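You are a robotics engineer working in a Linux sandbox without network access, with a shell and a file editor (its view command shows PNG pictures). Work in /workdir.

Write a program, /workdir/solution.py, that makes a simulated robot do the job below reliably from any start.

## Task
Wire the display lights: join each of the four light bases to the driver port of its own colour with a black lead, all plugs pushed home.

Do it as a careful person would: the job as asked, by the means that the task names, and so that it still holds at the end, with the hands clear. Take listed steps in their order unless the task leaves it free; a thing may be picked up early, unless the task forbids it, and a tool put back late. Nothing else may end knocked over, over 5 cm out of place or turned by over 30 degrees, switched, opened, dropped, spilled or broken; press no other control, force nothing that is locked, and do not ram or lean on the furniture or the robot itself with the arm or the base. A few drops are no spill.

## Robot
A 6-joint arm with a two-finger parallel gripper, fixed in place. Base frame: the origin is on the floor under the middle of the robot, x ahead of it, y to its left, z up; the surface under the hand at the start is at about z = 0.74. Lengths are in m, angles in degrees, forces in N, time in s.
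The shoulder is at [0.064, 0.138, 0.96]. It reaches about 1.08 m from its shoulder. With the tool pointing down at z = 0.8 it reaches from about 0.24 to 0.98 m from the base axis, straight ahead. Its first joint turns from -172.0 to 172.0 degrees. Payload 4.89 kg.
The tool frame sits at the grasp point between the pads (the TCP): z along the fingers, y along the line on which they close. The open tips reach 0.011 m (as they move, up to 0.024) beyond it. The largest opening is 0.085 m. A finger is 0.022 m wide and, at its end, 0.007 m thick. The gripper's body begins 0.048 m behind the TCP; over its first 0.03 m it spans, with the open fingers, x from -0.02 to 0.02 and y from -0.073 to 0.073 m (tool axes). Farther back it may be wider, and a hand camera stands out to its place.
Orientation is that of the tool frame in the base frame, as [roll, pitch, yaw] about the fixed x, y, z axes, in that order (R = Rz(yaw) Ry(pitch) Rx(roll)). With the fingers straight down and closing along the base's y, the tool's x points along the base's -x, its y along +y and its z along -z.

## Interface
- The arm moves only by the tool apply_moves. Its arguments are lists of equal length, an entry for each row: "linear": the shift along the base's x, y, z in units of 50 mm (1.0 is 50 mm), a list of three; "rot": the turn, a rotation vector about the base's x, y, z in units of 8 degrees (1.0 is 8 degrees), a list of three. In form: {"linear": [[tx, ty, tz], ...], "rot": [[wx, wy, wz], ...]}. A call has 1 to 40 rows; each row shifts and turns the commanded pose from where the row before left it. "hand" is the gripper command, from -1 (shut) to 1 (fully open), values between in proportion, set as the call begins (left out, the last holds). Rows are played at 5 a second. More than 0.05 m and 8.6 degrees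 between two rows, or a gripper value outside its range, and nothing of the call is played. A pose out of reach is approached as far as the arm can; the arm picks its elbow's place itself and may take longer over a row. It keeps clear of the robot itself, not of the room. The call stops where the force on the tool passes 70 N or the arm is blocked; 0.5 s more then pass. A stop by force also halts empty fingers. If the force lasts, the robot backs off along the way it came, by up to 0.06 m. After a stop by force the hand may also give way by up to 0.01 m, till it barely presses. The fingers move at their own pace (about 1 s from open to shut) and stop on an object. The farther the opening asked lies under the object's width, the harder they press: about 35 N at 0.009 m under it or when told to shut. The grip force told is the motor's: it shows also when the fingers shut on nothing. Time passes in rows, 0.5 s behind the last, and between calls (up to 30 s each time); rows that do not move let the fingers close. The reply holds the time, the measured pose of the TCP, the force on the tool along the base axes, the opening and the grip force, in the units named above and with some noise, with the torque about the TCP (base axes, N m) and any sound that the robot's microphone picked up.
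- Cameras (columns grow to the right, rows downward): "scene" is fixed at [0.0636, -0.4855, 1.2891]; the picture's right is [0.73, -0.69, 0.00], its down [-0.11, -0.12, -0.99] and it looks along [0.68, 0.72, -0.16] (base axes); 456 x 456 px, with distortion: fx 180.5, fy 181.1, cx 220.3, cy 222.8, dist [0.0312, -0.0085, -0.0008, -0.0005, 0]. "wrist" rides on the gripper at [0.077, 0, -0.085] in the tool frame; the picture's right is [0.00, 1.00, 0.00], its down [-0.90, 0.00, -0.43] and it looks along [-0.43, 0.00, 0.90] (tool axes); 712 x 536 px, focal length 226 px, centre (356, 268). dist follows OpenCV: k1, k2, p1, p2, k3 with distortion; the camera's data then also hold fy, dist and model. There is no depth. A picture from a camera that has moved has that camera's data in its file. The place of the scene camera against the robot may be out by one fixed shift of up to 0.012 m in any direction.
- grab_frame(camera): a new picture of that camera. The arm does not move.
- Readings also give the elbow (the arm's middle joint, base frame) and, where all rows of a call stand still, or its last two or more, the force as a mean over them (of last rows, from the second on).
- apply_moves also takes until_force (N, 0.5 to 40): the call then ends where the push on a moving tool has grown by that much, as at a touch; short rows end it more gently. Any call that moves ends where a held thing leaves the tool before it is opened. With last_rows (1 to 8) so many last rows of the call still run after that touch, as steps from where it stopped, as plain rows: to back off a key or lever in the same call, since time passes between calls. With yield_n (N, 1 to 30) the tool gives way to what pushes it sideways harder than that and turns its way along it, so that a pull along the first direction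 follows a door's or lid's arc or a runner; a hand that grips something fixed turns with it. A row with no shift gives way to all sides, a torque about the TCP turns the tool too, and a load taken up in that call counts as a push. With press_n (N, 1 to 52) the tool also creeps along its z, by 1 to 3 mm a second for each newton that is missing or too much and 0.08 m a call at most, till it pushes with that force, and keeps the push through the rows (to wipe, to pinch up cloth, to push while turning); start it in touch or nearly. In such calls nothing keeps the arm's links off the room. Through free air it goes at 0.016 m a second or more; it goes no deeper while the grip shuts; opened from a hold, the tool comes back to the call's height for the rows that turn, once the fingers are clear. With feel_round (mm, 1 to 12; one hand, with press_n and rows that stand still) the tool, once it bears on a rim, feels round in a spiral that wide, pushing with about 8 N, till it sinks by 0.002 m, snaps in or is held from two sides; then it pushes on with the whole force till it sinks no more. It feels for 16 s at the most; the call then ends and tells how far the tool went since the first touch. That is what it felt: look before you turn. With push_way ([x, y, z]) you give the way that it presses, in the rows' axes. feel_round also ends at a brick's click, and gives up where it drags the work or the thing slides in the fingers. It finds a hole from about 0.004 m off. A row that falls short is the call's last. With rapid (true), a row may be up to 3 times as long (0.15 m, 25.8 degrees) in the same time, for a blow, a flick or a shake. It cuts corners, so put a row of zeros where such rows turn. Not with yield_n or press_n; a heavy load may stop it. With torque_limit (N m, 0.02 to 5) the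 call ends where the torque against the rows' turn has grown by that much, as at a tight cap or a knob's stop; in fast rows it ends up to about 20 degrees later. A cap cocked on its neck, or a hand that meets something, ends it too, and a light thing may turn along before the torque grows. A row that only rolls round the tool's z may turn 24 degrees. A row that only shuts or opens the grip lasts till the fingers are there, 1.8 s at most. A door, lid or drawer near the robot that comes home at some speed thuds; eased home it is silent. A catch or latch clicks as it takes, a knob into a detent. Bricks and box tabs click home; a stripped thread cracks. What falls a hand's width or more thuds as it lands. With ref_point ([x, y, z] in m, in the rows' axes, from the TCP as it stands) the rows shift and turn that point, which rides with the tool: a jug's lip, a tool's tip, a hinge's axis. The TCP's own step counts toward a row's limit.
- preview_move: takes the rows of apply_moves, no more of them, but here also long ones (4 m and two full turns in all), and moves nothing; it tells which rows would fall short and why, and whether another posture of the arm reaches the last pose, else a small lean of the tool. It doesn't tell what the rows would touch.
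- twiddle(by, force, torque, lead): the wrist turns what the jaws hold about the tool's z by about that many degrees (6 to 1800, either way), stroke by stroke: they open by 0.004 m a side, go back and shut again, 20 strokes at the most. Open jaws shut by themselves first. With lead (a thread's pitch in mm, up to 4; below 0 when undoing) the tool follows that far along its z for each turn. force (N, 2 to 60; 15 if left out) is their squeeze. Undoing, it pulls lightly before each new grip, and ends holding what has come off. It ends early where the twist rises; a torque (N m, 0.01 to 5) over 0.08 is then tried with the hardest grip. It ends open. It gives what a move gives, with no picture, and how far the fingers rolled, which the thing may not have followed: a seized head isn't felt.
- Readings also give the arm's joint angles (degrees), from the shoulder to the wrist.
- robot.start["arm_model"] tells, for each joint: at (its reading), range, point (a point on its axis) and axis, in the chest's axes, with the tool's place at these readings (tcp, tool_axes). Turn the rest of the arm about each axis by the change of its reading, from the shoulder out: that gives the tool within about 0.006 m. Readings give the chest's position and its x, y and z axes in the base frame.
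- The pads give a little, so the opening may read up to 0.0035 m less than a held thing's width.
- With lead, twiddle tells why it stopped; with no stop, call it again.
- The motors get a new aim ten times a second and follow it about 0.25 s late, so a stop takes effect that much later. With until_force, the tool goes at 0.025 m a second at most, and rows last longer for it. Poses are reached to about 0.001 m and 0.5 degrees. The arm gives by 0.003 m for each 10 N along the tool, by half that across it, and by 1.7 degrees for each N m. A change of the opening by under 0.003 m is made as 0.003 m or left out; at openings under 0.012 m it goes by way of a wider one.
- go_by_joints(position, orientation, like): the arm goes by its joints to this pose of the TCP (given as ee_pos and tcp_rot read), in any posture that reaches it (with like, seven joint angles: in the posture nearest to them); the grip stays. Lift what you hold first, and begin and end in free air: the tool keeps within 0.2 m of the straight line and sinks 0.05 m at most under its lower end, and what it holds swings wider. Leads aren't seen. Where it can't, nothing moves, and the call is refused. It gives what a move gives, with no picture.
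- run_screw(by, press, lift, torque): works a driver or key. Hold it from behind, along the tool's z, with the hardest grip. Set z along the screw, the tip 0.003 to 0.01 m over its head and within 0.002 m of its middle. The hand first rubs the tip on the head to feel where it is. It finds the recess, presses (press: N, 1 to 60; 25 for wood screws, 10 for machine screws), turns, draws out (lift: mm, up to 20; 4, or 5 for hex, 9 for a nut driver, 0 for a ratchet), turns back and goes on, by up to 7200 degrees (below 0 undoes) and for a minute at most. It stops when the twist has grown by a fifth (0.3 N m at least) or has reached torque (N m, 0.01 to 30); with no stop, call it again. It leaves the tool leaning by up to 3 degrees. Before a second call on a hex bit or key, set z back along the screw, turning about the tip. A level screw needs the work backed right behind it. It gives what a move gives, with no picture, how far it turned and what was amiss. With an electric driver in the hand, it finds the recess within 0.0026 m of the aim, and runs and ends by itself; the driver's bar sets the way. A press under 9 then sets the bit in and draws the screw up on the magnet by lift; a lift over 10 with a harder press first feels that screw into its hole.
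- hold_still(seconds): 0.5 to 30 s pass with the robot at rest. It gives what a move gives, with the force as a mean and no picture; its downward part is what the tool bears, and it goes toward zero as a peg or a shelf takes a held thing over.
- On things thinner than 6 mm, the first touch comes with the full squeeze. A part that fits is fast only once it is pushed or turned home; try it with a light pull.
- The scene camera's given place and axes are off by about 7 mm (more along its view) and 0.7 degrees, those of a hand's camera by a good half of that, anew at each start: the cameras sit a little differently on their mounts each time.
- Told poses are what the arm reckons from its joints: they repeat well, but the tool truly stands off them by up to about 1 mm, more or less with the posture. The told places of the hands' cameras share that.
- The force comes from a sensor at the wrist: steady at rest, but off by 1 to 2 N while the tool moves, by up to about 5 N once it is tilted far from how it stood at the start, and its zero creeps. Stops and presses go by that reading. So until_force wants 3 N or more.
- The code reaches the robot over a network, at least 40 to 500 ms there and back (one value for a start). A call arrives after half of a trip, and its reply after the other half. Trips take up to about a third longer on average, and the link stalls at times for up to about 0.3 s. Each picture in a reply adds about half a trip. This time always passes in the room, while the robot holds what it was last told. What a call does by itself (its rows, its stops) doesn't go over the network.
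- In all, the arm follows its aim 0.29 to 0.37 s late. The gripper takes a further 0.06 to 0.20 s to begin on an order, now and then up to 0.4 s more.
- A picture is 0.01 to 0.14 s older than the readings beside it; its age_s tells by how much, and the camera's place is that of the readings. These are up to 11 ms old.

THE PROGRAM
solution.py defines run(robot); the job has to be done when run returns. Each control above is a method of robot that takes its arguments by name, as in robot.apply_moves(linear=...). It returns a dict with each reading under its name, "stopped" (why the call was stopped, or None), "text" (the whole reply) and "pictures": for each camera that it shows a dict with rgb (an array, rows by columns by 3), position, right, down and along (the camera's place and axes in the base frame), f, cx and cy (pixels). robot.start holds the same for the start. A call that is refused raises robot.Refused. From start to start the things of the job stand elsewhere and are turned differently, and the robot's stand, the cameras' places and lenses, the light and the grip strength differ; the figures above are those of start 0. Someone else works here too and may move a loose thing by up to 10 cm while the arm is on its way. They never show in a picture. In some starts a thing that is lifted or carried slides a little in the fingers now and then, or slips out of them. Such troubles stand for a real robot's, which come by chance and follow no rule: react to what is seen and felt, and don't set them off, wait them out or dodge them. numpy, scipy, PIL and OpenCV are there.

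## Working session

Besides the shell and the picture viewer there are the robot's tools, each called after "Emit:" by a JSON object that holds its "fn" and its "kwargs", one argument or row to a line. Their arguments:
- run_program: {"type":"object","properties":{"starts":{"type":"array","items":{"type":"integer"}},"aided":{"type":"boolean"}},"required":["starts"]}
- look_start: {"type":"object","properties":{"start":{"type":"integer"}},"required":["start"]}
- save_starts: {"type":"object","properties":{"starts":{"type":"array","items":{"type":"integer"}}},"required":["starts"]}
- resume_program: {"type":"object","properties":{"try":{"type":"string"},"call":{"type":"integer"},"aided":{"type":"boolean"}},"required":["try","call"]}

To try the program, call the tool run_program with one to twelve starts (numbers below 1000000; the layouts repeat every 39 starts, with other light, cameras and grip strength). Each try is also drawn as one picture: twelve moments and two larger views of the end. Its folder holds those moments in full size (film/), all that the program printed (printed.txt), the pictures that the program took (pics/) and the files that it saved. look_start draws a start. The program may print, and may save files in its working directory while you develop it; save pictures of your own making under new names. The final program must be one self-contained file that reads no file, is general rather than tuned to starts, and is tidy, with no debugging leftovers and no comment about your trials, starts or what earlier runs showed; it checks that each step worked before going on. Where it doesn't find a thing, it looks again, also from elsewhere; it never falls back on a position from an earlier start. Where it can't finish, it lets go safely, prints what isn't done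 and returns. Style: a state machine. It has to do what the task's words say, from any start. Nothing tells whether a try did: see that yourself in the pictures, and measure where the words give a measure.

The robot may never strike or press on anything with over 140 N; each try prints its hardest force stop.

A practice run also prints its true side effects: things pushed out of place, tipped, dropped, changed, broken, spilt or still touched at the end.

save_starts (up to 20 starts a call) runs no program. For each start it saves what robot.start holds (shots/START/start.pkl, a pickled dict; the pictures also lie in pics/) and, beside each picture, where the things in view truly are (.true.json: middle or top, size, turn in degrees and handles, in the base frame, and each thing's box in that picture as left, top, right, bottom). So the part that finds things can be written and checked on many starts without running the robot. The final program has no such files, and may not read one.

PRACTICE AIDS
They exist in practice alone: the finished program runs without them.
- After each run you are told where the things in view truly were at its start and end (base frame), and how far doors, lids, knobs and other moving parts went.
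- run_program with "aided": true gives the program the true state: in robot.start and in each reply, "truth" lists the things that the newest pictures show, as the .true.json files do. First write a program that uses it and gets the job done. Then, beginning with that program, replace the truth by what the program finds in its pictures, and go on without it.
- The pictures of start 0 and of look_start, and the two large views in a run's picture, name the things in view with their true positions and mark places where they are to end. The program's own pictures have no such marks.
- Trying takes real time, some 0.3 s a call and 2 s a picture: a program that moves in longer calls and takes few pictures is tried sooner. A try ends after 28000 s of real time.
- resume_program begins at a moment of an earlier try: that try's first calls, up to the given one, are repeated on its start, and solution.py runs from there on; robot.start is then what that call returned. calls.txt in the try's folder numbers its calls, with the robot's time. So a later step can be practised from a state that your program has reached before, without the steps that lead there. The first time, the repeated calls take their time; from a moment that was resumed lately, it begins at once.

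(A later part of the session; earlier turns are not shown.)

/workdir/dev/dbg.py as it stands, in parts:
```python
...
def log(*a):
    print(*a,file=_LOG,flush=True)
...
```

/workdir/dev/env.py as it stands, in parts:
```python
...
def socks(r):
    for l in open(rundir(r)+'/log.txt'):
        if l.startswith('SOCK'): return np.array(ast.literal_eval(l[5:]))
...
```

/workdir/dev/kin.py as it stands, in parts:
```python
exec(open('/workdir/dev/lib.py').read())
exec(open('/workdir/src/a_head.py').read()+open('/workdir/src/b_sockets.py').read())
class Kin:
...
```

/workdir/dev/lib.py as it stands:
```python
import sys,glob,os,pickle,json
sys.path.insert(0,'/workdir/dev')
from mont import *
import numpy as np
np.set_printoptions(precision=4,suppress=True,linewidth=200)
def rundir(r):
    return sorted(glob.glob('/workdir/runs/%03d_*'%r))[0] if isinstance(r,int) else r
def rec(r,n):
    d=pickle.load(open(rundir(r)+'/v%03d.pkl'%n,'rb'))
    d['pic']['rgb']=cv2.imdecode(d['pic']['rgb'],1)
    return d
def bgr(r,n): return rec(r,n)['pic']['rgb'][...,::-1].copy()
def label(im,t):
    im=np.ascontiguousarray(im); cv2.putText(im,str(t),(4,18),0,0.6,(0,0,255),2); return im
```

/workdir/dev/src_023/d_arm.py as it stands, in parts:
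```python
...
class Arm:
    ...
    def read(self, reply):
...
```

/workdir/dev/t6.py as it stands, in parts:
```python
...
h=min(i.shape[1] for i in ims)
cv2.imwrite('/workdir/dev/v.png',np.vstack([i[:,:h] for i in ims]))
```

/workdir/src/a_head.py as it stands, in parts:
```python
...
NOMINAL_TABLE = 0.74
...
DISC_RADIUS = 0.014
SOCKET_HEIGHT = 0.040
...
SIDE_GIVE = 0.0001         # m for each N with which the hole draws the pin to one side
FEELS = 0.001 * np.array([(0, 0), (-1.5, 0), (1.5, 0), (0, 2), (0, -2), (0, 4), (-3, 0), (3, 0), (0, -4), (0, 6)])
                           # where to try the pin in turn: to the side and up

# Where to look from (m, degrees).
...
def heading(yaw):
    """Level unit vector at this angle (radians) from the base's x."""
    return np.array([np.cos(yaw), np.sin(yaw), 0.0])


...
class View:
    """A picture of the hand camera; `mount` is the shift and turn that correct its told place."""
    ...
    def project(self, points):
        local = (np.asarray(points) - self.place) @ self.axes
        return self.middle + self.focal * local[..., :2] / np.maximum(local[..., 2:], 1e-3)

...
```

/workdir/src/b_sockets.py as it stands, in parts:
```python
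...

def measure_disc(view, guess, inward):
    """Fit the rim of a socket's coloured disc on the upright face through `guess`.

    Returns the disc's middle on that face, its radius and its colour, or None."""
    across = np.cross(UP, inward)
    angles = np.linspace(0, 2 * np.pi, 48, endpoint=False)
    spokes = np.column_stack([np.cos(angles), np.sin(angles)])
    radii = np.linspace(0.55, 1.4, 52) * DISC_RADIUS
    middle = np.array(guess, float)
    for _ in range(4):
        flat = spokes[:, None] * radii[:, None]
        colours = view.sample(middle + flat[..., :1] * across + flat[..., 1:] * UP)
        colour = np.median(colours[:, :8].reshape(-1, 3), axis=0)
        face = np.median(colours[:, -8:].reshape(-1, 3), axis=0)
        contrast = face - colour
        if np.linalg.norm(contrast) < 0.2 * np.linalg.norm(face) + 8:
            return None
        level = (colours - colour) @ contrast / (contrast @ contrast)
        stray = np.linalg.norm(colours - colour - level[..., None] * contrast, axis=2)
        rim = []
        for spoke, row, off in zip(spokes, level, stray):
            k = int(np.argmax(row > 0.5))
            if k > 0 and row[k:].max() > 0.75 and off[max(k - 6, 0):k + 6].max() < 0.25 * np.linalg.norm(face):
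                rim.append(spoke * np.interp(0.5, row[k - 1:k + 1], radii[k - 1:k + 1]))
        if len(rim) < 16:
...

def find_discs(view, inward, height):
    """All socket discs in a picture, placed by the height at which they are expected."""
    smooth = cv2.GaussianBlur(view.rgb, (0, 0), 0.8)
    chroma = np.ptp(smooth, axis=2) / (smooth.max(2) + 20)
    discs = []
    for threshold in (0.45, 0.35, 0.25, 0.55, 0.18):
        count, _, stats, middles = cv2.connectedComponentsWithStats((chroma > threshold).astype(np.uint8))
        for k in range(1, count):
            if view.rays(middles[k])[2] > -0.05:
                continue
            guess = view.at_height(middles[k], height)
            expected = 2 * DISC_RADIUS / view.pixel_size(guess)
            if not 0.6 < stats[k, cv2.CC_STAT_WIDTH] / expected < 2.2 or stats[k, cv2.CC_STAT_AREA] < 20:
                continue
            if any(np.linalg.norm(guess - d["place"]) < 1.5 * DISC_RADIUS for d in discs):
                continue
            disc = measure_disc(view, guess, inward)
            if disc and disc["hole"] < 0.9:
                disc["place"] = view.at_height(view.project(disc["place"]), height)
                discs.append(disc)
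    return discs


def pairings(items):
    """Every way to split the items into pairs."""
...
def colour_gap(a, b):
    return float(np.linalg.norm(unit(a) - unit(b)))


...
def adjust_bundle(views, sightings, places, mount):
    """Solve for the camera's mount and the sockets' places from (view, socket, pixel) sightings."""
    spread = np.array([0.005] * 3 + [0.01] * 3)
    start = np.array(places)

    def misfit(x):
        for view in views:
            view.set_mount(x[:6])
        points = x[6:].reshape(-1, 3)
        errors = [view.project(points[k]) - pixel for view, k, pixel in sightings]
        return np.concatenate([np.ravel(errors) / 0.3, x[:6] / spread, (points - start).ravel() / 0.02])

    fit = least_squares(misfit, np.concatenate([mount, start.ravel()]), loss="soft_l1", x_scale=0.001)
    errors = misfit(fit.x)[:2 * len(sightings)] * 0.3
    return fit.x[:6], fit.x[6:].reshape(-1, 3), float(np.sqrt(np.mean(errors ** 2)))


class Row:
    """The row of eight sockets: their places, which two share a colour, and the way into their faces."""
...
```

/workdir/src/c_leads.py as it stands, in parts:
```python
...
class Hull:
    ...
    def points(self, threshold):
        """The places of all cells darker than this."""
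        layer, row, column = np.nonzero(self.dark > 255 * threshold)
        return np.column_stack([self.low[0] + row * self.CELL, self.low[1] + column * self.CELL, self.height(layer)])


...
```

```bash
cd /workdir && python3 dev/rep.py 027; rm -rf runs/027*/pics; grep SOCK runs/026_start1604/log.txt | cut -c1-200; awk '/^< SURVEY/{p=1} p{print} /^< RELEASE/{if(p) exit}' runs/026_start1604/log.txt | sed "s/goal \[[^]]*\]//; s/{'step': 0.001}//" | grep -v '^>' | cut -c1-230 | awk 'NR<32 || NR>85'
```

```text
027_start2430 FCsipcnR sipcnR sipcnR sipcnR sipcnR sipcnR sipcnR sipcnR send 
   off -0.6 grip 32.3 14/0.9 12/-0.3 14/0.7 21/-2.0 9/1.0 21/-1.9 20/-2.2 20/-0.1 leads 444444444 stops [] []
027_start2548 FCsipcnR sipcnR sipcnR sipcnR sipcnR sipcnR siTOWsipcnR sipcnR send 
   off 1.0 grip 25.9 17/0.8 9/0.5 10/-0.3 16/0.2 21/-2.1 10/-0.4 16/0.6 16/-0.2 leads 4444444444 stops [] []
027_start2666 FCsipcnR sipcnR sipcnR sipcnR sipcnR siTOWsipcnR sipcnR sipcnR send 
   off 1.2 grip 25.7 20/1.2 13/0.0 12/1.7 20/-2.3 9/0.2 17/0.8 13/1.0 12/0.3 leads 4444444444 stops [] []
027_start2784 FCsipcnR sipcnR sipcnR sipcnR sipcnR sipcnR sipcnR sipcnR send 
   off 0.4 grip 29.3 11/0.3 19/-0.1 10/1.4 16/-0.0 21/-0.6 21/0.4 16/1.1 21/0.8 leads 444444444 stops [] []
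027_start2902 FCsipcnR sipcnR sipcnR sipcnR sipcnR sipcnR siTOWsipcnR sipcnR send 
   off -0.2 grip 30.5 10/0.4 16/0.7 17/0.6 11/0.9 15/1.1 10/0.5 20/-0.3 20/1.9 leads 4444444444 stops [] []
027_start3020 FCsipcnR sipcnR sipcnR sipcnR sipcnR sipcnR sipcnR sipcnR send 
   off -0.3 grip 33.7 11/1.0 18/-0.3 22/-2.5 13/0.2 17/1.6 12/0.7 11/0.9 18/0.4 leads 444444444 stops [] []
027_start3138 FCsipcnR sipcnR sipcnR sipcnR sipcnR sipcnR sipcnR siTOWsipcnR send 
   off 1.3 grip 28.1 11/1.4 10/1.3 23/0.6 11/0.5 23/0.1 17/0.7 13/0.4 11/1.4 leads 4444444444 stops [] []
027_start3256 FCsipcnR sipcnR siTOWsipcnR sipcnR sipcnR sipcnR siTOWsipcnR sipcnR send 
   off 0.1 grip 43.0 19/0.8 15/0.2 20/1.2 10/0.8 20/0.6 18/0.2 14/1.2 15/0.5 leads 44444444444 stops [] []
027_start3374 FCsipcnR sipcnR sipcnR sipcnR sipcnR siTOWsiTOWsipcnR sipcnR sipcnR send 
   off -0.8 grip 37.3 20/1.6 17/0.1 13/-0.7 14/1.1 9/0.9 14/-0.8 9/0.8 15/1.6 leads 44444444444 stops [] []
027_start3492 FCsipcnR sipcnR sipcnR sipcnR sipcnR sipcnR sipcnR sipcnR send 
   off -0.1 grip 41.8 15/-0.9 14/0.6 10/0.8 15/1.6 17/1.0 12/1.4 10/-0.9 16/1.0 leads 444444444 stops [] []
027_start3610 FCFCsipcnR sipcnR sipcnR sipcnR siTOWsipcnR sipcnR siTOWsipcnR sipcnR send 
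   off -0.5 grip 34.2 13/0.1 11/-0.0 16/0.8 19/1.5 11/1.2 10/0.9 16/0.6 21/-2.4 leads 44444444444 stops [] []
027_start3728 FCsipcnR sipcnR sipcnR sipcnR sipcnSHOVER sipcnR sipcnR sipcnR send 
   off 1.1 grip 31.0 12/0.9 12/0.4 18/0.5 20/0.6 21/-2.2 8/8.3 14/1.2 21/0.9 15/0.2 leads 444444444 stops [] []
> FIND_SOCKETS
< FIND_SOCKETS CALIBRATE v0-0 cpu0.2 
SOCK [[0.7689279324994197, -0.03912618901080667, 0.7789821477853263], [0.7691369581030892, 0.08042970460933138, 0.7789821477853263], [0.7691897673650938, 0.18738419234913317, 0.7789821477853263], [0.7
< SURVEY PLAN v7-13 cpu8.3 home [] stuck [] [(0.6193 0.3350 0.7445 y19 p0 s0.35 kNone) (0.6666 0.2188 0.7448 y22 p0 s0.33 kNone) c8.0 m82.0] [(0.7095 0.0241 0.7450 y15 p0 s0.36 kNone) (0.6750 0.1429 0.7450 y16 p0 s0.35 kNone) c8.2
< PLAN INSPECT v14-13 cpu0.0 (0.6193 0.3350 0.7445 y19 p0 s0.35 kNone) -> 4
  mv look_at t 50.7  {'opening': 0.085} pos [0.6484 0.2253 0.8549] [-179.8, -5.1, -179.9] F [-0.42  0.29  0.11] T [0.01, -0.1, -0.01] w 0.0853 0.0 []
  mv look_at t 53.0  {'opening': 0.085} pos [0.7032 0.3355 0.8551] [-179.8, -20.0, -179.9] F [-0.89  0.23 -0.04] T [0.05, -0.07, -0.02] w 0.0853 0.0 []
  mv look_at t 55.4  {'opening': 0.085} pos [0.6491 0.4462 0.8554] [-179.9, -5.0, -179.9] F [0.17 0.66 0.23] T [-0.04, 0.06, -0.02] w 0.0853 0.0 []
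  mv inspect t 58.0  {} pos [0.5779 0.3209 0.8594] [-179.8, 19.9, -159.8] F [0.6  0.24 1.78] T [-0.1, 0.21, -0.02] w 0.0853 0.1 []
< INSPECT PICK v14-17 cpu0.3 (0.6192 0.3351 0.7450 y20 p0 s0.00 kNone) -> 4
  mv come_down t 60.3  {'opening': 0.019, 'rest': 4} pos [0.578  0.3209 0.8596] [-179.8, 19.9, -159.8] F [0.87 0.49 1.58] T [-0.1, 0.22, -0.02] w 0.019 0.0 []
  mv come_down t 64.8  {'step': 0.01, 'until_force': 6.0} pos [0.6042 0.3305 0.7819] [-179.8, 19.9, -159.8] F [0.34 0.14 1.65] T [-0.03, 0.12, 0.0] w 0.019 0.1 []
  mv trim t 66.2  {} pos [0.6042 0.3305 0.7819] [-179.8, 19.9, -159.8] F [0.38 0.14 1.61] T [-0.05, 0.14, 0.0] w 0.019 0.2 []
  mv trim t 67.7  {} pos [0.6044 0.3292 0.7819] [179.9, 20.3, -159.9] F [0.59 0.16 1.39] T [-0.02, 0.21, 0.03] w 0.019 0.1 []
  mv come_down t 69.3  {'step': 0.004, 'rest': 0, 'until_force': 6.0} pos [0.6084 0.331  0.7689] [179.9, 20.3, -159.9] F [0.4 0.4 1.6] T [-0.09, 0.13, -0.02] w 0.019 0.0 []
  mv take t 71.5  {'step': 0.0007, 'rest': 0, 'until_force': 4} pos [0.6095 0.3313 0.7653] [179.9, 20.3, -159.9] F [-0.1  0.1  1.7] T [-0.04, 0.07, -0.03] w 0.019 0.1 ["stopped in row 7: the force on the tool changed by as much as
  mv take t 72.9  {} pos [0.6097 0.3311 0.7663] [179.8, 19.6, -160.0] F [0.22 0.55 1.39] T [-0.1, 0.06, -0.06] w 0.019 0.1 []
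  mv grip t 75.1 goal None {'rest': 5, 'opening': 0.0} pos [0.6097 0.3312 0.7664] [179.8, 19.6, -160.0] F [0.22 0.6  1.49] T [-0.13, 0.14, -0.06] w 0.0116 35.5 []
< PICK CARRY v18-17 cpu0.0 (0.6192 0.3351 0.7450 y20 p0 s0.00 kNone) -> 4
  mv carry t 86.2  {'step': 0.008, 'until_force': 6.0} pos [0.7319 0.2716 0.7991] [179.7, 19.7, -179.9] F [0.14 0.54 1.41] T [-0.1, 0.0, -0.06] w 0.0116 35.8 []
  mv trim t 87.6  {} pos [0.7319 0.2717 0.8004] [-180.0, 20.2, 179.7] F [-0.03  0.49  1.98] T [-0.07, 0.14, -0.06] w 0.0116 36.1 []
< CARRY INSERT v18-17 cpu0.0 
  mv pushes t 89.2   pos [0.7329 0.271  0.8002] [180.0, 20.2, -179.8] F [-0.16  0.56  1.87] T [-0.09, 0.12, -0.06] w 0.0116 35.3 []
  mv pushes t 90.8   pos [0.7342 0.2716 0.801 ] [-179.9, 19.6, 179.8] F [-0.12  0.32  1.39] T [-0.03, 0.04, -0.04] w 0.0116 35.3 []
  mv pushes t 92.5   pos [0.7356 0.2716 0.7997] [179.9, 20.2, -179.7] F [-1.23  0.37  1.48] T [-0.09, 0.17, -0.08] w 0.0116 35.8 []
  mv pushes t 94.1   pos [0.7357 0.2719 0.8   ] [-180.0, 19.7, 179.8] F [-6.39  0.7   1.29] T [-0.03, 0.36, -0.02] w 0.0116 35.5 []
  mv pushes t 95.7   pos [0.7358 0.2719 0.8001] [179.9, 19.6, 179.9] F [-9.16  1.08  1.21] T [-0.04, 0.4, -0.02] w 0.0116 35.5 []
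  mv pushes t 97.3   pos [0.7357 0.272  0.8   ] [-179.8, 19.8, 179.9] F [-13.19   0.02   1.78] T [-0.07, 0.48, -0.09] w 0.0116 36.0 []
< INSERT FEEL v18-17 cpu0.0 gap=9.1 off=0.4 snap=False
  mv ease_off t 98.8  {} pos [0.7354 0.272  0.8011] [-179.9, 20.1, 179.8] F [-0.74  0.71  1.64] T [-0.07, 0.12, -0.06] w 0.0116 36.4 []
  mv feel t 100.4  {'step': 0.002} pos [0.7321 0.2718 0.801 ] [-179.9, 20.1, 179.8] F [0.93 0.46 1.88] T [-0.09, 0.22, -0.07] w 0.0116 35.8 []
  mv feel t 101.8  {'step': 0.002} pos [0.7319 0.2695 0.8009] [-179.9, 20.1, 179.8] F [0.91 0.6  1.99] T [-0.12, 0.2, -0.07] w 0.0116 35.8 []
  mv trim t 103.2  {} pos [0.7315 0.2711 0.8001] [-179.9, 20.1, 179.8] F [0.65 0.38 1.85] T [-0.04, 0.15, -0.02] w 0.0116 35.8 []
  mv trim t 104.6  {} pos [0.7318 0.2695 0.8009] [-179.9, 20.1, -179.7] F [0.15 0.13 1.83] T [-0.01, 0.1, -0.03] w 0.0116 35.7 []
  mv feel t 178.2  {'step': 0.002} pos [0.7314 0.2723 0.7974] [-179.9, 19.8, 180.0] F [ 0.45 -0.39  2.35] T [0.06, 0.16, 0.0] w 0.0116 35.6 []
  mv feel t 180.2  {'step': 0.002} pos [0.731  0.2722 0.8041] [-179.9, 19.8, 180.0] F [0.24 0.07 1.78] T [-0.02, 0.12, -0.04] w 0.0116 35.9 []
  mv trim t 181.7  {} pos [0.732  0.2713 0.8047] [179.6, 20.0, 179.9] F [0.18 0.49 1.74] T [-0.09, 0.11, -0.07] w 0.0116 35.4 []
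  mv trim t 183.1  {} pos [0.7319 0.2715 0.8046] [-179.7, 20.2, -179.9] F [0.42 0.47 1.75] T [-0.09, 0.14, -0.07] w 0.0116 35.5 []
  mv trim t 184.5  {} pos [0.732  0.2716 0.8037] [-179.9, 19.7, -180.0] F [0.42 0.31 1.67] T [0.01, 0.17, -0.04] w 0.0116 35.8 []
< FEEL INSERT v18-17 cpu0.0 
  mv pushes t 186.1   pos [0.7327 0.2709 0.8045] [179.6, 20.0, 179.9] F [0.5  0.4  1.39] T [-0.06, 0.15, -0.06] w 0.0116 35.8 []
  mv pushes t 187.7   pos [0.7343 0.2715 0.8046] [-179.7, 20.2, -179.9] F [0.32 0.14 2.08] T [-0.07, 0.18, -0.05] w 0.0116 36.1 []
  mv pushes t 189.3   pos [0.7357 0.2717 0.8043] [180.0, 19.7, 179.5] F [-3.14  0.04  2.87] T [-0.02, 0.11, -0.01] w 0.0116 36.3 []
  mv pushes t 191.0   pos [0.7356 0.2712 0.8041] [179.8, 20.0, 180.0] F [-6.72 -0.47  2.73] T [-0.07, 0.22, -0.06] w 0.0116 35.5 []
  mv pushes t 192.6   pos [0.7356 0.2714 0.8042] [-179.8, 19.9, -179.9] F [-11.53  -1.11   3.6 ] T [-0.04, 0.3, -0.05] w 0.0116 35.0 []
  mv pushes t 194.2   pos [0.7357 0.2713 0.8042] [-179.8, 19.8, -179.9] F [-14.37  -0.55   3.85] T [-0.01, 0.37, -0.03] w 0.0116 36.1 []
< INSERT FEEL v18-17 cpu0.0 gap=9.1 off=-0.3 snap=False
  mv ease_off t 195.6  {} pos [0.7348 0.2714 0.804 ] [179.7, 20.0, -180.0] F [0.01 0.16 1.92] T [0.0, 0.2, -0.01] w 0.0116 36.2 []
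  mv feel t 197.2  {'step': 0.002} pos [0.7314 0.2711 0.8041] [179.7, 20.0, -180.0] F [0.6  0.25 2.28] T [-0.01, 0.23, -0.03] w 0.0116 35.6 []
  mv feel t 199.0  {'step': 0.002} pos [0.7313 0.2688 0.8   ] [179.7, 20.0, -180.0] F [0.4  0.76 2.18] T [-0.05, 0.1, -0.05] w 0.0116 35.8 []
  mv trim t 200.4  {} pos [0.7322 0.2686 0.8   ] [-179.8, 19.8, 179.6] F [0.24 0.11 1.48] T [0.01, 0.14, -0.03] w 0.0116 35.0 []
  mv trim t 201.8  {} pos [0.7316 0.2675 0.8001] [-179.8, 19.8, -179.9] F [0.53 0.05 2.1 ] T [0.01, 0.21, -0.02] w 0.0116 35.8 []
  mv trim t 203.2  {} pos [0.7314 0.2689 0.801 ] [179.7, 20.0, -180.0] F [ 0.1  -0.12  1.77] T [0.02, 0.07, -0.01] w 0.0116 36.2 []
< FEEL INSERT v18-17 cpu0.0 
  mv pushes t 204.9   pos [0.733  0.269  0.7999] [180.0, 20.5, -179.9] F [0.4  0.22 2.3 ] T [-0.03, 0.13, -0.05] w 0.0116 35.5 []
  mv pushes t 206.5   pos [0.7346 0.2693 0.8   ] [-179.8, 19.8, -179.9] F [0.8  0.39 1.8 ] T [-0.05, 0.22, -0.05] w 0.0116 35.5 []
  mv pushes t 208.1   pos [0.7357 0.2697 0.8012] [179.8, 20.0, 179.5] F [-1.3  -0.36  1.4 ] T [0.04, 0.09, -0.02] w 0.0116 35.6 []
  mv pushes t 209.7   pos [0.7358 0.2694 0.8007] [179.8, 19.7, 180.0] F [-7.52 -0.55  3.2 ] T [-0.05, 0.2, -0.05] w 0.0116 35.6 []
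  mv pushes t 211.3   pos [0.7356 0.2692 0.8005] [-180.0, 19.9, -179.8] F [-10.26   0.67   4.35] T [-0.05, 0.18, -0.02] w 0.0116 35.4 []
  mv pushes t 212.9   pos [0.7358 0.2693 0.8001] [-179.9, 19.7, -179.9] F [-14.51  -0.4    4.61] T [-0.06, 0.22, -0.07] w 0.0116 35.7 []
< INSERT FEEL v18-17 cpu0.0 gap=9.0 off=-2.3 snap=False
  mv ease_off t 214.4  {} pos [0.7351 0.2699 0.801 ] [-179.9, 20.2, -179.9] F [ 0.05 -0.15  1.71] T [0.01, 0.09, -0.03] w 0.0116 35.9 []
  mv feel t 216.0  {'step': 0.002} pos [0.731  0.2698 0.8011] [-179.9, 20.2, -179.9] F [0.35 0.11 1.7 ] T [-0.01, 0.13, -0.04] w 0.0116 35.6 []
  mv feel t 217.8  {'step': 0.002} pos [0.7316 0.2743 0.8009] [-179.9, 20.2, -179.9] F [0.64 0.22 1.65] T [-0.04, 0.17, -0.03] w 0.0116 36.1 []
  mv trim t 219.2  {} pos [0.7313 0.2756 0.7998] [-179.9, 20.2, -179.9] F [ 0.53 -0.13  1.96] T [0.0, 0.17, -0.02] w 0.0116 36.2 []
  mv trim t 220.6  {} pos [0.7318 0.2743 0.8009] [179.8, 19.7, 180.0] F [0.21 0.06 1.79] T [0.03, 0.11, -0.03] w 0.0116 35.6 []
  mv trim t 222.0  {} pos [0.732  0.2742 0.8   ] [180.0, 20.2, 179.6] F [ 0.43 -0.25  1.96] T [0.01, 0.18, -0.03] w 0.0116 35.9 []
< FEEL INSERT v18-17 cpu0.0 
  mv pushes t 223.7   pos [0.7334 0.2744 0.8   ] [179.8, 19.7, -179.9] F [-0.24  0.13  1.85] T [0.0, 0.05, -0.04] w 0.0116 35.9 []
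  mv pushes t 225.3   pos [0.7348 0.2749 0.8012] [-179.9, 20.2, -179.8] F [0.05 0.31 2.2 ] T [-0.02, 0.12, -0.03] w 0.0116 36.0 []
  mv pushes t 226.9   pos [0.7356 0.2741 0.8003] [-179.9, 20.2, 179.7] F [-0.2   0.46  2.02] T [-0.05, 0.11, -0.06] w 0.0116 35.9 []
  mv pushes t 228.5   pos [0.7358 0.2741 0.8005] [179.8, 19.5, -179.9] F [-8.04 -0.76  2.53] T [0.01, 0.13, -0.02] w 0.0116 36.2 []
  mv pushes t 230.1   pos [0.7358 0.2744 0.8004] [179.7, 19.7, 179.6] F [-11.86  -0.97   3.14] T [-0.01, 0.24, -0.05] w 0.0116 35.8 []
  mv pushes t 231.7   pos [0.7357 0.2743 0.8001] [-179.5, 20.0, -179.6] F [-14.29  -1.15   3.66] T [-0.05, 0.31, -0.09] w 0.0116 35.5 []
< INSERT FEEL v18-17 cpu0.0 gap=9.0 off=2.6 snap=False
  mv ease_off t 233.1  {} pos [0.7356 0.2742 0.8001] [-180.0, 20.2, 179.7] F [-0.76  0.18  1.76] T [-0.03, 0.08, -0.04] w 0.0116 35.3 []
  mv feel t 234.7  {'step': 0.002} pos [0.7322 0.2742 0.8   ] [-180.0, 20.2, 179.7] F [0.17 0.38 1.56] T [-0.04, 0.04, -0.05] w 0.0116 35.5 []
  mv feel t 236.5  {'step': 0.002} pos [0.7314 0.271  0.796 ] [-180.0, 20.2, 179.7] F [-0.01  0.81  2.19] T [-0.12, 0.02, -0.07] w 0.0116 36.2 []
  mv trim t 238.0  {} pos [0.7324 0.2719 0.796 ] [179.8, 19.9, -179.9] F [0.22 0.44 2.06] T [-0.03, 0.22, -0.04] w 0.0116 35.4 []
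  mv trim t 239.4  {} pos [0.7319 0.271  0.7971] [179.8, 19.9, 179.6] F [0.08 0.26 1.9 ] T [-0.07, 0.09, -0.07] w 0.0116 35.8 []
  mv trim t 240.8  {} pos [0.7315 0.2723 0.7962] [-179.9, 20.3, -179.8] F [0.39 0.28 1.74] T [-0.01, 0.19, -0.03] w 0.0116 35.9 []
< FEEL INSERT v18-17 cpu0.0 
  mv pushes t 242.4   pos [0.7325 0.2719 0.7962] [179.8, 19.9, 179.6] F [-0.28  0.57  1.87] T [-0.07, 0.05, -0.06] w 0.0116 35.6 []
  mv pushes t 244.0   pos [0.7346 0.2716 0.7959] [-179.7, 19.6, -179.7] F [0.42 0.17 1.76] T [-0.03, 0.19, -0.05] w 0.0116 36.2 []
  mv pushes t 245.6   pos [0.736  0.2722 0.7969] [-179.9, 20.3, -179.8] F [ 0.07 -0.24  1.59] T [-0.04, 0.13, -0.06] w 0.0116 35.7 []
  mv pushes t 247.3   pos [0.7367 0.2718 0.7961] [179.8, 19.9, 179.7] F [-0.29  0.66  2.01] T [-0.06, 0.19, -0.05] w 0.0116 36.1 []
  mv pushes t 248.9   pos [0.7374 0.2718 0.7958] [-179.8, 19.9, -179.8] F [-4.04 -1.42  0.35] T [-0.04, 0.24, -0.09] w 0.0116 35.7 []
  mv pushes t 250.5   pos [0.738  0.2713 0.796 ] [179.8, 19.7, 179.5] F [-4.88 -0.1   0.48] T [-0.06, 0.26, -0.07] w 0.0116 35.9 []
  mv pushes t 252.1   pos [0.7395 0.2711 0.7955] [-179.7, 19.6, -180.0] F [-5.77 -2.12 -1.49] T [-0.01, 0.31, -0.1] w 0.0116 35.8 []
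  mv pushes t 253.7   pos [0.7402 0.2706 0.7952] [180.0, 20.2, -179.6] F [-8.33 -1.27 -2.94] T [0.0, 0.36, -0.1] w 0.0116 35.0 []
  mv pushes t 255.3   pos [0.741  0.2711 0.7956] [180.0, 19.9, 179.8] F [-9.67 -0.88 -4.04] T [-0.05, 0.38, -0.07] w 0.0116 35.9 []
  mv pushes t 256.9   pos [0.7426 0.2713 0.7967] [179.9, 19.9, 179.8] F [-9.47 -0.59 -3.71] T [-0.07, 0.34, -0.07] w 0.0116 35.9 []
  mv pushes t 258.5   pos [0.7441 0.2711 0.7965] [180.0, 19.9, 179.8] F [-9.36 -0.81 -3.85] T [-0.05, 0.37, -0.1] w 0.0116 36.1 ['heard: snap']
< INSERT RELEASE v18-17 cpu0.0 gap=0.7 off=-0.5 snap=True
  mv ease_off t 260.0  {} pos [0.7441 0.271  0.7963] [-179.7, 20.4, -179.7] F [ 1.58 -1.43  0.53] T [-0.06, 0.06, -0.1] w 0.0116 35.2 []
  mv grip t 262.0 goal None {'rest': 5, 'opening': 0.022} pos [0.7431 0.2714 0.7964] [-180.0, 20.0, -179.8] F [0.33 0.08 1.83] T [-0.05, 0.09, -0.05] w 0.0221 0.1 []
  mv withdraw t 265.9  {'step': 0.01, 'until_force': 6.0} pos [0.7428 0.2717 0.8636] [-180.0, 20.0, -179.8] F [0.34 0.16 1.3 ] T [-0.02, 0.13, -0.04] w 0.0221 0.2 []
< RELEASE SURVEY v18-17 cpu0.0 
```

```bash
cd /workdir && cat > dev/t8.py <<'E'
exec(open('/workdir/dev/env.py').read())
def cal(r,n0,mount=np.zeros(6),verbose=False):
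    view=View(rec(r,n0)['pic'],mount)
    discs=find_discs(view,heading(0),NOMINAL_TABLE+SOCKET_HEIGHT)
    if len(discs)!=8: return 'discs %d'%len(discs)
    discs=sorted(discs,key=lambda d:d['place'][1])
    places=np.array([d['place'] for d in discs]); cols=[[d['colour']] for d in discs]
    row=Row(places,[d['colour'] for d in discs])
    views,s=[view],[(view,k,view.project(p)) for k,p in enumerate(places)]
    for n in range(n0+1,n0+7):
        view=View(rec(r,n)['pic'],mount); views.append(view); got=[]
        for k,p in enumerate(places):
            d=measure_disc(view,p,row.inward)
            if d: s.append((view,k,view.project(d['place']))); cols[k].append(d['colour']); got.append(k)
        mount,places,err=adjust_bundle(views,s,places,mount)
        if verbose: print(n,got,round(err,2),np.round(mount*1000,1))
    cs=[np.median(c,axis=0) for c in cols]
    P=sorted(sum(colour_gap(cs[a],cs[b]) for a,b in p) for p in pairings(list(range(8))))
    return 'err %.2f n %s z %.4f pair %.2f/%.2f mount %s'%(err,[len(c) for c in cols],places[:,2].mean(),P[0],P[1],np.round(mount*1000,1))
if __name__=='__main__':
    print(cal('/workdir/runs/027_start3610',0,verbose=True))
    for r in sorted(glob.glob('/workdir/runs/02[167]*')):
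        n0=int([l for l in open(r+'/log.txt') if l.startswith('< CALIBRATE')][0].split()[3][1:].split('-')[0])-1
        print(r[-9:],n0,cal(r,n0))
E
python3 dev/t8.py; grep '^< \(FIND\|CAL\)' runs/027_start3610/log.txt
```

```text
1 [0, 1, 2, 3, 4, 5, 6, 7] 0.02 [-1.3  0.5 -1.2  0.2  7.3  3.1]
2 [0, 1, 2, 3, 4, 5, 6] 0.04 [-2.1  3.7 -0.5 -4.6  6.6 -1.9]
3 [0, 1, 2, 3, 4, 5] 0.07 [-2.6  4.2 -0.  -4.9  7.7 -1.9]
4 [1, 2, 3, 4, 5, 6] 0.1 [-1.8  3.6  0.7 -3.9  7.5 -1. ]
5 [2, 3, 4, 5, 6] 0.1 [-1.8  3.6  0.5 -3.8  7.3 -1.1]
6 [0, 1, 2, 3, 4, 5, 6] 0.1 [-2.   3.7 -0.  -4.8  6.9 -0.6]
err 0.10 n [5, 6, 7, 7, 7, 7, 6, 2] z 0.7811 pair 0.04/0.51 mount [-2.   3.7 -0.  -4.8  6.9 -0.6]
_start141 0 err 0.16 n [5, 6, 7, 7, 7, 7, 6, 5] z 0.7798 pair 0.05/0.52 mount [-1.6 -0.6  7.4  2.8 -1.4 -3.3]
_start181 0 err 0.08 n [5, 6, 7, 7, 7, 7, 6, 5] z 0.7804 pair 0.06/0.53 mount [-0.7 -3.2 -5.1 -4.8 -1.9  2.4]
_start221 0 err 0.21 n [5, 6, 7, 7, 7, 7, 6, 4] z 0.7799 pair 0.05/0.50 mount [ 4.2  3.1  2.5  5.4  2.3 -0.9]
_start262 0 err 0.10 n [5, 6, 7, 7, 7, 7, 6, 5] z 0.7802 pair 0.06/0.52 mount [ -1.9  -3.3 -10.1   0.8   2.6  -1.6]
_start302 0 err 0.14 n [5, 6, 7, 7, 7, 6, 6, 5] z 0.7812 pair 0.07/0.53 mount [ 0.7  1.6  3.4 -3.5 -1.8  1. ]
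_start342 0 err 0.09 n [5, 6, 7, 7, 7, 7, 6, 5] z 0.7791 pair 0.08/0.51 mount [ 4.8  0.6  0.6 -0.9 -3.6  1.3]
_start382 0 err 0.08 n [5, 6, 7, 7, 7, 7, 6, 5] z 0.7792 pair 0.09/0.55 mount [-4.9  1.1  0.2  4.3  1.7  5.6]
_start422 0 err 0.08 n [5, 6, 7, 7, 7, 7, 6, 5] z 0.7792 pair 0.06/0.52 mount [ 4.6  0.1 -3.9  4.3 -6.9 -3.9]
_start462 0 err 0.08 n [5, 6, 7, 7, 7, 6, 5, 4] z 0.7795 pair 0.05/0.52 mount [-2.4  1.4  0.1 -4.3 -4.2  8.8]
_start502 0 err 0.14 n [5, 6, 7, 7, 7, 7, 6, 5] z 0.7795 pair 0.08/0.51 mount [ 0.2  3.2 -3.3 -0.7  3.3  0.6]
_start542 0 err 0.13 n [4, 6, 7, 7, 7, 7, 5, 4] z 0.7794 pair 0.06/0.53 mount [ 3.8  4.6  1.3 -3.2 -1.4 -2.7]
_start582 0 err 0.08 n [4, 6, 7, 7, 7, 5, 5, 4] z 0.7806 pair 0.06/0.50 mount [ 4.6  5.   0.8 -4.2 -4.3 -2.5]
start1014 0 err 0.08 n [4, 6, 7, 7, 7, 7, 5, 4] z 0.7802 pair 0.04/0.51 mount [ 1.3  5.2  3.7 -9.3 -4.8  2.1]
start1132 0 err 0.05 n [5, 6, 7, 7, 7, 7, 6, 5] z 0.7799 pair 0.05/0.52 mount [ 1.   3.2  1.  -1.6 -6.9  2.5]
start1250 0 err 0.08 n [5, 6, 7, 7, 7, 7, 6, 5] z 0.7810 pair 0.07/0.54 mount [ 3.6 -4.  -1.1  0.6  8.7 -0.9]
start1368 0 err 0.10 n [5, 6, 7, 7, 7, 7, 6, 5] z 0.7804 pair 0.06/0.51 mount [-3.3  0.2 -2.3  1.3  5.5 -0.1]
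start1486 0 err 0.09 n [5, 6, 7, 7, 7, 6, 5, 5] z 0.7794 pair 0.15/0.54 mount [-0.5 -1.5 -1.9 -0.5 -2.8  7.3]
start1604 0 err 0.13 n [5, 6, 7, 7, 7, 7, 6, 3] z 0.7790 pair 0.06/0.50 mount [ 0.3  0.1  5.1 -2.7  3.8  5.3]
start1722 0 err 0.12 n [4, 6, 7, 7, 7, 7, 6, 5] z 0.7796 pair 0.03/0.50 mount [-7.  -0.6 10.   1.6  2.8 -1. ]
start1840 0 err 0.13 n [5, 6, 7, 7, 7, 7, 6, 5] z 0.7810 pair 0.04/0.51 mount [ 5.3 -0.3 -0.6  2.6  1.2 -1.9]
start1958 0 err 0.13 n [5, 6, 7, 7, 7, 6, 6, 5] z 0.7812 pair 0.08/0.54 mount [ 1.9  1.2 -4.  -0.1 -4.8  1.3]
start2076 0 err 0.11 n [5, 6, 7, 7, 7, 7, 6, 5] z 0.7808 pair 0.08/0.53 mount [-3.7 -0.9  4.  -3.2  1.9 -1.6]
start2194 0 err 0.15 n [5, 6, 6, 6, 4, 4, 5, 3] z 0.7812 pair 0.07/0.49 mount [ -0.1   0.3  -5.4  -1.1 -13.5  11.8]
start2312 0 err 0.11 n [6, 6, 7, 7, 7, 7, 6, 5] z 0.7801 pair 0.13/0.55 mount [ 2.2 -0.6 -6.2 -8.7 12.   1.4]
start2430 0 err 0.10 n [5, 6, 7, 7, 7, 7, 6, 5] z 0.7798 pair 0.07/0.50 mount [-0.1 -0.4  6.3 -0.6  4.5 -0.6]
start2548 0 err 0.08 n [5, 5, 6, 6, 7, 7, 6, 5] z 0.7807 pair 0.06/0.54 mount [ 2.4 -1.1  0.4  3.8  8.6 -8.8]
start2666 0 err 0.08 n [5, 6, 7, 7, 7, 7, 6, 5] z 0.7796 pair 0.07/0.55 mount [-0.8  0.1 -1.5  2.2 -0.6 -6.5]
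start2784 0 err 0.10 n [5, 6, 7, 7, 7, 7, 6, 5] z 0.7801 pair 0.05/0.52 mount [-0.9  1.  -2.1 -4.5  4.6  1.4]
start2902 0 err 0.12 n [5, 6, 7, 7, 7, 7, 6, 5] z 0.7797 pair 0.07/0.52 mount [ 1.9 -1.3  2.1  0.8 -2.  -5.7]
start3020 0 err 0.05 n [5, 6, 7, 7, 7, 7, 6, 5] z 0.7797 pair 0.05/0.51 mount [-1.7  2.1  1.8 -0.3  0.9 -4.3]
start3138 0 err 0.20 n [5, 6, 7, 7, 7, 6, 6, 5] z 0.7802 pair 0.10/0.52 mount [-1.2  1.  -0.1 -4.7  5.7  0.2]
start3256 0 err 0.07 n [5, 6, 7, 7, 7, 7, 6, 5] z 0.7802 pair 0.07/0.52 mount [-0.2 -0.6  1.   3.1 10.4  2.9]
start3374 0 err 0.09 n [5, 6, 7, 7, 7, 7, 6, 5] z 0.7803 pair 0.07/0.51 mount [-0.6  0.7  1.9 -0.7 -2.4  5.7]
start3492 0 err 0.12 n [5, 6, 7, 7, 7, 7, 6, 4] z 0.7801 pair 0.07/0.50 mount [ 2.6  2.6  1.3  0.5  1.7 -5.6]
start3610 0 err 0.10 n [5, 6, 7, 7, 7, 7, 6, 2] z 0.7811 pair 0.04/0.51 mount [-2.   3.7 -0.  -4.8  6.9 -0.6]
start3728 0 err 0.09 n [5, 6, 7, 7, 7, 7, 6, 5] z 0.7794 pair 0.04/0.51 mount [ -2.2  -0.5 -13.4  -5.1  -4.1  -1.2]
< FIND_SOCKETS CALIBRATE v0-0 cpu0.2 
< CALIBRATE FIND_SOCKETS v1-6 cpu0.6 
< FIND_SOCKETS CALIBRATE v7-7 cpu0.2 
< CALIBRATE SURVEY v8-13 cpu0.7 [(0, 2), (1, 4), (3, 6), (5, 7)][-0.0023  0.0035 -0.0006 -0.0057  0.0075 -0.001 ]
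```

```bash
cd /workdir && cat > dev/t9.py <<'E'
exec(open('/workdir/dev/env.py').read())
src=open('/workdir/src/b_sockets.py').read()
a=src.index('def measure_disc'); b=src.index('def find_discs')
f=src[a:b].replace('def measure_disc','def why').split('return None')
msgs=["return 'contrast %.2f'%(np.linalg.norm(contrast)/np.linalg.norm(face))","return 'rim %d'%len(rim)","return 'shift'","return 'fit rim%d ok%d r%.2f'%(len(rim),(error<tolerance).sum(),radius/DISC_RADIUS)"]
exec(''.join(x+m for x,m in zip(f,msgs))+f[-1])
rows=[]
for r in ['027_start3610','026_start1604','026_start2194','027_start2548']:
    r='/workdir/runs/'+r; S=socks(r); mount=rec(r,20)['mount']; ims=[]
    for k in (7,5):
      for n in range(7):
        v=View(rec(r,n)['pic'],mount); w=why(v,S[k],heading(0))
        print(r[-4:],k,n,w if isinstance(w,str) else 'ok r%.2f'%(w['radius']/DISC_RADIUS))
        u=v.project(S[k]).astype(int); im=cv2.copyMakeBorder(bgr(r,n),300,300,300,300,0)
        u=np.clip(u,-200,[900,700])+300
        if k==7: ims.append(label(cv2.resize(im[u[1]-25:u[1]+25,u[0]-25:u[0]+25],None,fx=4,fy=4,interpolation=cv2.INTER_CUBIC),n))
    rows.append(np.hstack(ims))
cv2.imwrite('/workdir/dev/v.png',np.vstack(rows))
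E
python3 dev/t9.py | paste - - - - - - - | cut -c1-260
```

```text
3610 7 0 ok r0.96	3610 7 1 ok r0.95	3610 7 2 ok r0.95	3610 7 3 contrast nan	3610 7 4 fit rim32 ok27 r0.91	3610 7 5 ok r0.95	3610 7 6 ok r0.98
3610 5 0 ok r0.95	3610 5 1 ok r0.95	3610 5 2 ok r0.94	3610 5 3 ok r0.96	3610 5 4 ok r0.94	3610 5 5 ok r0.95	3610 5 6 ok r0.95
1604 7 0 ok r0.94	1604 7 1 ok r0.93	1604 7 2 ok r0.92	1604 7 3 contrast nan	1604 7 4 fit rim29 ok25 r0.89	1604 7 5 ok r0.94	1604 7 6 ok r0.96
1604 5 0 ok r0.93	1604 5 1 ok r0.94	1604 5 2 ok r0.93	1604 5 3 ok r0.95	1604 5 4 ok r0.93	1604 5 5 ok r0.93	1604 5 6 ok r0.92
2194 7 0 ok r0.93	2194 7 1 ok r0.93	2194 7 2 ok r0.93	2194 7 3 contrast nan	2194 7 4 fit rim33 ok26 r0.90	2194 7 5 ok r0.95	2194 7 6 ok r0.96
2194 5 0 ok r0.92	2194 5 1 ok r0.94	2194 5 2 ok r0.94	2194 5 3 ok r0.95	2194 5 4 ok r0.94	2194 5 5 ok r0.94	2194 5 6 ok r0.94
2548 7 0 ok r0.98	2548 7 1 ok r0.99	2548 7 2 ok r0.98	2548 7 3 contrast nan	2548 7 4 rim 0	2548 7 5 ok r0.98	2548 7 6 ok r1.00
2548 5 0 ok r0.99	2548 5 1 ok r0.99	2548 5 2 ok r0.98	2548 5 3 ok r0.99	2548 5 4 ok r0.99	2548 5 5 ok r0.98	2548 5 6 ok r0.98<string>:17: RuntimeWarning: invalid value encountered in scalar divide
```

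View /workdir/dev/v.png

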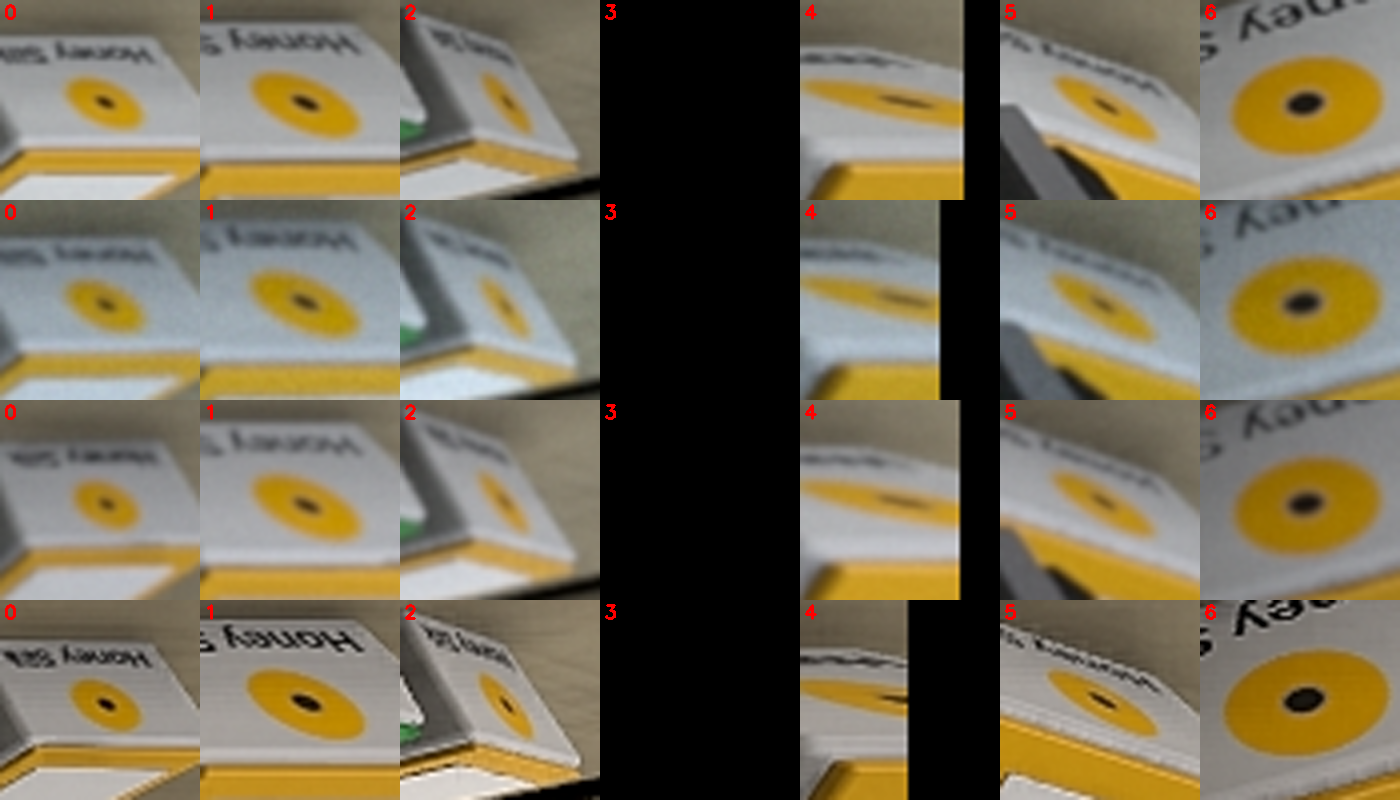

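```bash
cd /workdir && python3 - <<'E'
def sub(f,a,b):
    s=open(f).read(); assert s.count(a)==1,(f,a,s.count(a)); open(f,'w').write(s.replace(a,b))
sub('src/b_sockets.py','''        return np.concatenate([np.ravel(errors) / 0.3, x[:6] / spread, (points - start).ravel() / 0.02])
''','''        uneven = points[:, 2] - points[:, 2].mean()
        return np.concatenate([np.ravel(errors) / 0.3, x[:6] / spread, (points - start).ravel() / 0.02, uneven / 0.001])
''')
sub('src/b_sockets.py','''"""Solve for the camera's mount and the sockets' places from (view, socket, pixel) sightings."""''','''"""Solve for the camera's mount and the level row of sockets from (view, socket, pixel) sightings."""''')
sub('src/a_head.py','''FEELS = 0.001 * np.array([(0, 0), (-1.5, 0), (1.5, 0), (0, 2), (0, -2), (0, 4), (-3, 0), (3, 0), (0, -4), (0, 6)])
                           # where to try the pin in turn: to the side and up
''','''FEELS = 0.001 * np.array([(0, 0), (-1.5, 0), (1.5, 0), (0, 2), (0, -2), (0, 4), (0, -4), (-3, 0), (3, 0),
                          (0, 6), (0, -6)])    # where to try the pin in turn: to the side and up
''')
E
python3 dev/t8.py | cut -c1-80
```

```text
1 [0, 1, 2, 3, 4, 5, 6, 7] 0.03 [-1.7  0.5 -1.2 -1.   7.1  1.8]
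2 [0, 1, 2, 3, 4, 5, 6, 7] 0.05 [-2.   3.9 -0.9 -5.2  6.6 -1.4]
3 [0, 1, 2, 3, 4, 5] 0.07 [-2.7  4.2 -0.3 -5.5  7.9 -2. ]
4 [1, 2, 3, 4, 5, 6] 0.1 [-1.9  3.6  0.5 -4.3  7.4 -1. ]
5 [2, 3, 4, 5, 6, 7] 0.1 [-1.8  3.6  0.3 -4.1  7.3 -1. ]
6 [0, 1, 2, 3, 4, 5, 6, 7] 0.1 [-2.   3.7 -0.1 -4.9  6.9 -0.6]
err 0.10 n [5, 6, 7, 7, 7, 7, 6, 5] z 0.7800 pair 0.05/0.51 mount [-2.   3.7 -0.
_start141 0 err 0.16 n [5, 6, 7, 7, 7, 7, 6, 5] z 0.7798 pair 0.05/0.52 mount [-
_start181 0 err 0.08 n [5, 6, 7, 7, 7, 7, 6, 5] z 0.7804 pair 0.06/0.53 mount [-
_start221 0 err 0.21 n [5, 6, 7, 7, 7, 7, 6, 4] z 0.7799 pair 0.05/0.50 mount [ 
_start262 0 err 0.10 n [5, 6, 7, 7, 7, 7, 6, 4] z 0.7801 pair 0.06/0.52 mount [ 
_start302 0 err 0.14 n [5, 6, 7, 7, 7, 6, 6, 5] z 0.7812 pair 0.07/0.53 mount [ 
_start342 0 err 0.09 n [5, 6, 7, 7, 7, 7, 6, 5] z 0.7791 pair 0.08/0.51 mount [ 
_start382 0 err 0.08 n [5, 6, 7, 7, 7, 6, 6, 5] z 0.7792 pair 0.10/0.55 mount [-
_start422 0 err 0.08 n [5, 6, 7, 7, 7, 7, 6, 5] z 0.7792 pair 0.06/0.52 mount [ 
_start462 0 err 0.08 n [5, 6, 7, 7, 7, 6, 5, 5] z 0.7795 pair 0.08/0.52 mount [-
_start502 0 err 0.14 n [5, 6, 7, 7, 7, 7, 6, 5] z 0.7795 pair 0.08/0.51 mount [ 
_start542 0 err 0.13 n [4, 6, 7, 7, 7, 7, 6, 4] z 0.7794 pair 0.03/0.50 mount [ 
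_start582 0 err 0.09 n [4, 6, 7, 7, 7, 7, 6, 4] z 0.7806 pair 0.04/0.51 mount [ 
start1014 0 err 0.08 n [4, 6, 7, 7, 7, 7, 6, 4] z 0.7802 pair 0.06/0.53 mount [ 
start1132 0 err 0.05 n [5, 6, 7, 7, 7, 7, 6, 5] z 0.7799 pair 0.05/0.52 mount [ 
start1250 0 err 0.08 n [5, 6, 7, 7, 7, 7, 6, 5] z 0.7810 pair 0.07/0.54 mount [ 
start1368 0 err 0.10 n [5, 6, 7, 7, 7, 7, 6, 5] z 0.7804 pair 0.06/0.50 mount [-
start1486 0 err 0.09 n [5, 6, 7, 7, 7, 6, 5, 5] z 0.7794 pair 0.15/0.54 mount [-
start1604 0 err 0.13 n [5, 6, 7, 7, 7, 7, 6, 5] z 0.7789 pair 0.08/0.51 mount [ 
start1722 0 err 0.12 n [4, 6, 7, 7, 7, 7, 6, 5] z 0.7796 pair 0.03/0.50 mount [-
start1840 0 err 0.14 n [5, 6, 7, 7, 7, 7, 6, 5] z 0.7810 pair 0.04/0.51 mount [ 
start1958 0 err 0.13 n [5, 6, 7, 7, 7, 6, 6, 5] z 0.7812 pair 0.08/0.54 mount [ 
start2076 0 err 0.10 n [5, 6, 7, 7, 7, 7, 6, 5] z 0.7808 pair 0.08/0.53 mount [-
start2194 0 err 0.16 n [5, 6, 5, 6, 4, 4, 5, 4] z 0.7813 pair 0.08/0.50 mount [ 
start2312 0 err 0.11 n [6, 6, 7, 7, 7, 7, 6, 5] z 0.7801 pair 0.13/0.55 mount [ 
start2430 0 err 0.10 n [5, 6, 7, 7, 7, 7, 6, 5] z 0.7798 pair 0.07/0.50 mount [-
start2548 0 err 0.08 n [5, 5, 6, 6, 7, 6, 6, 5] z 0.7806 pair 0.06/0.54 mount [ 
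start2666 0 err 0.08 n [5, 6, 7, 7, 7, 7, 6, 5] z 0.7796 pair 0.07/0.54 mount [-
start2784 0 err 0.10 n [5, 6, 7, 7, 7, 7, 6, 5] z 0.7801 pair 0.05/0.52 mount [-
start2902 0 err 0.12 n [5, 6, 7, 7, 7, 7, 6, 5] z 0.7797 pair 0.07/0.52 mount [ 
start3020 0 err 0.05 n [5, 6, 7, 7, 7, 7, 6, 5] z 0.7797 pair 0.05/0.51 mount [-
start3138 0 err 0.20 n [5, 6, 7, 7, 7, 6, 6, 5] z 0.7802 pair 0.10/0.52 mount [-
start3256 0 err 0.07 n [5, 6, 7, 7, 7, 7, 6, 5] z 0.7802 pair 0.07/0.52 mount [-
start3374 0 err 0.09 n [5, 6, 7, 7, 7, 7, 6, 5] z 0.7803 pair 0.07/0.51 mount [-
start3492 0 err 0.12 n [5, 6, 7, 7, 7, 7, 6, 5] z 0.7801 pair 0.11/0.51 mount [ 
start3610 0 err 0.10 n [5, 6, 7, 7, 7, 7, 6, 5] z 0.7800 pair 0.05/0.51 mount [-
start3728 0 err 0.09 n [5, 6, 7, 7, 7, 7, 6, 5] z 0.7794 pair 0.04/0.51 mount [ 
```

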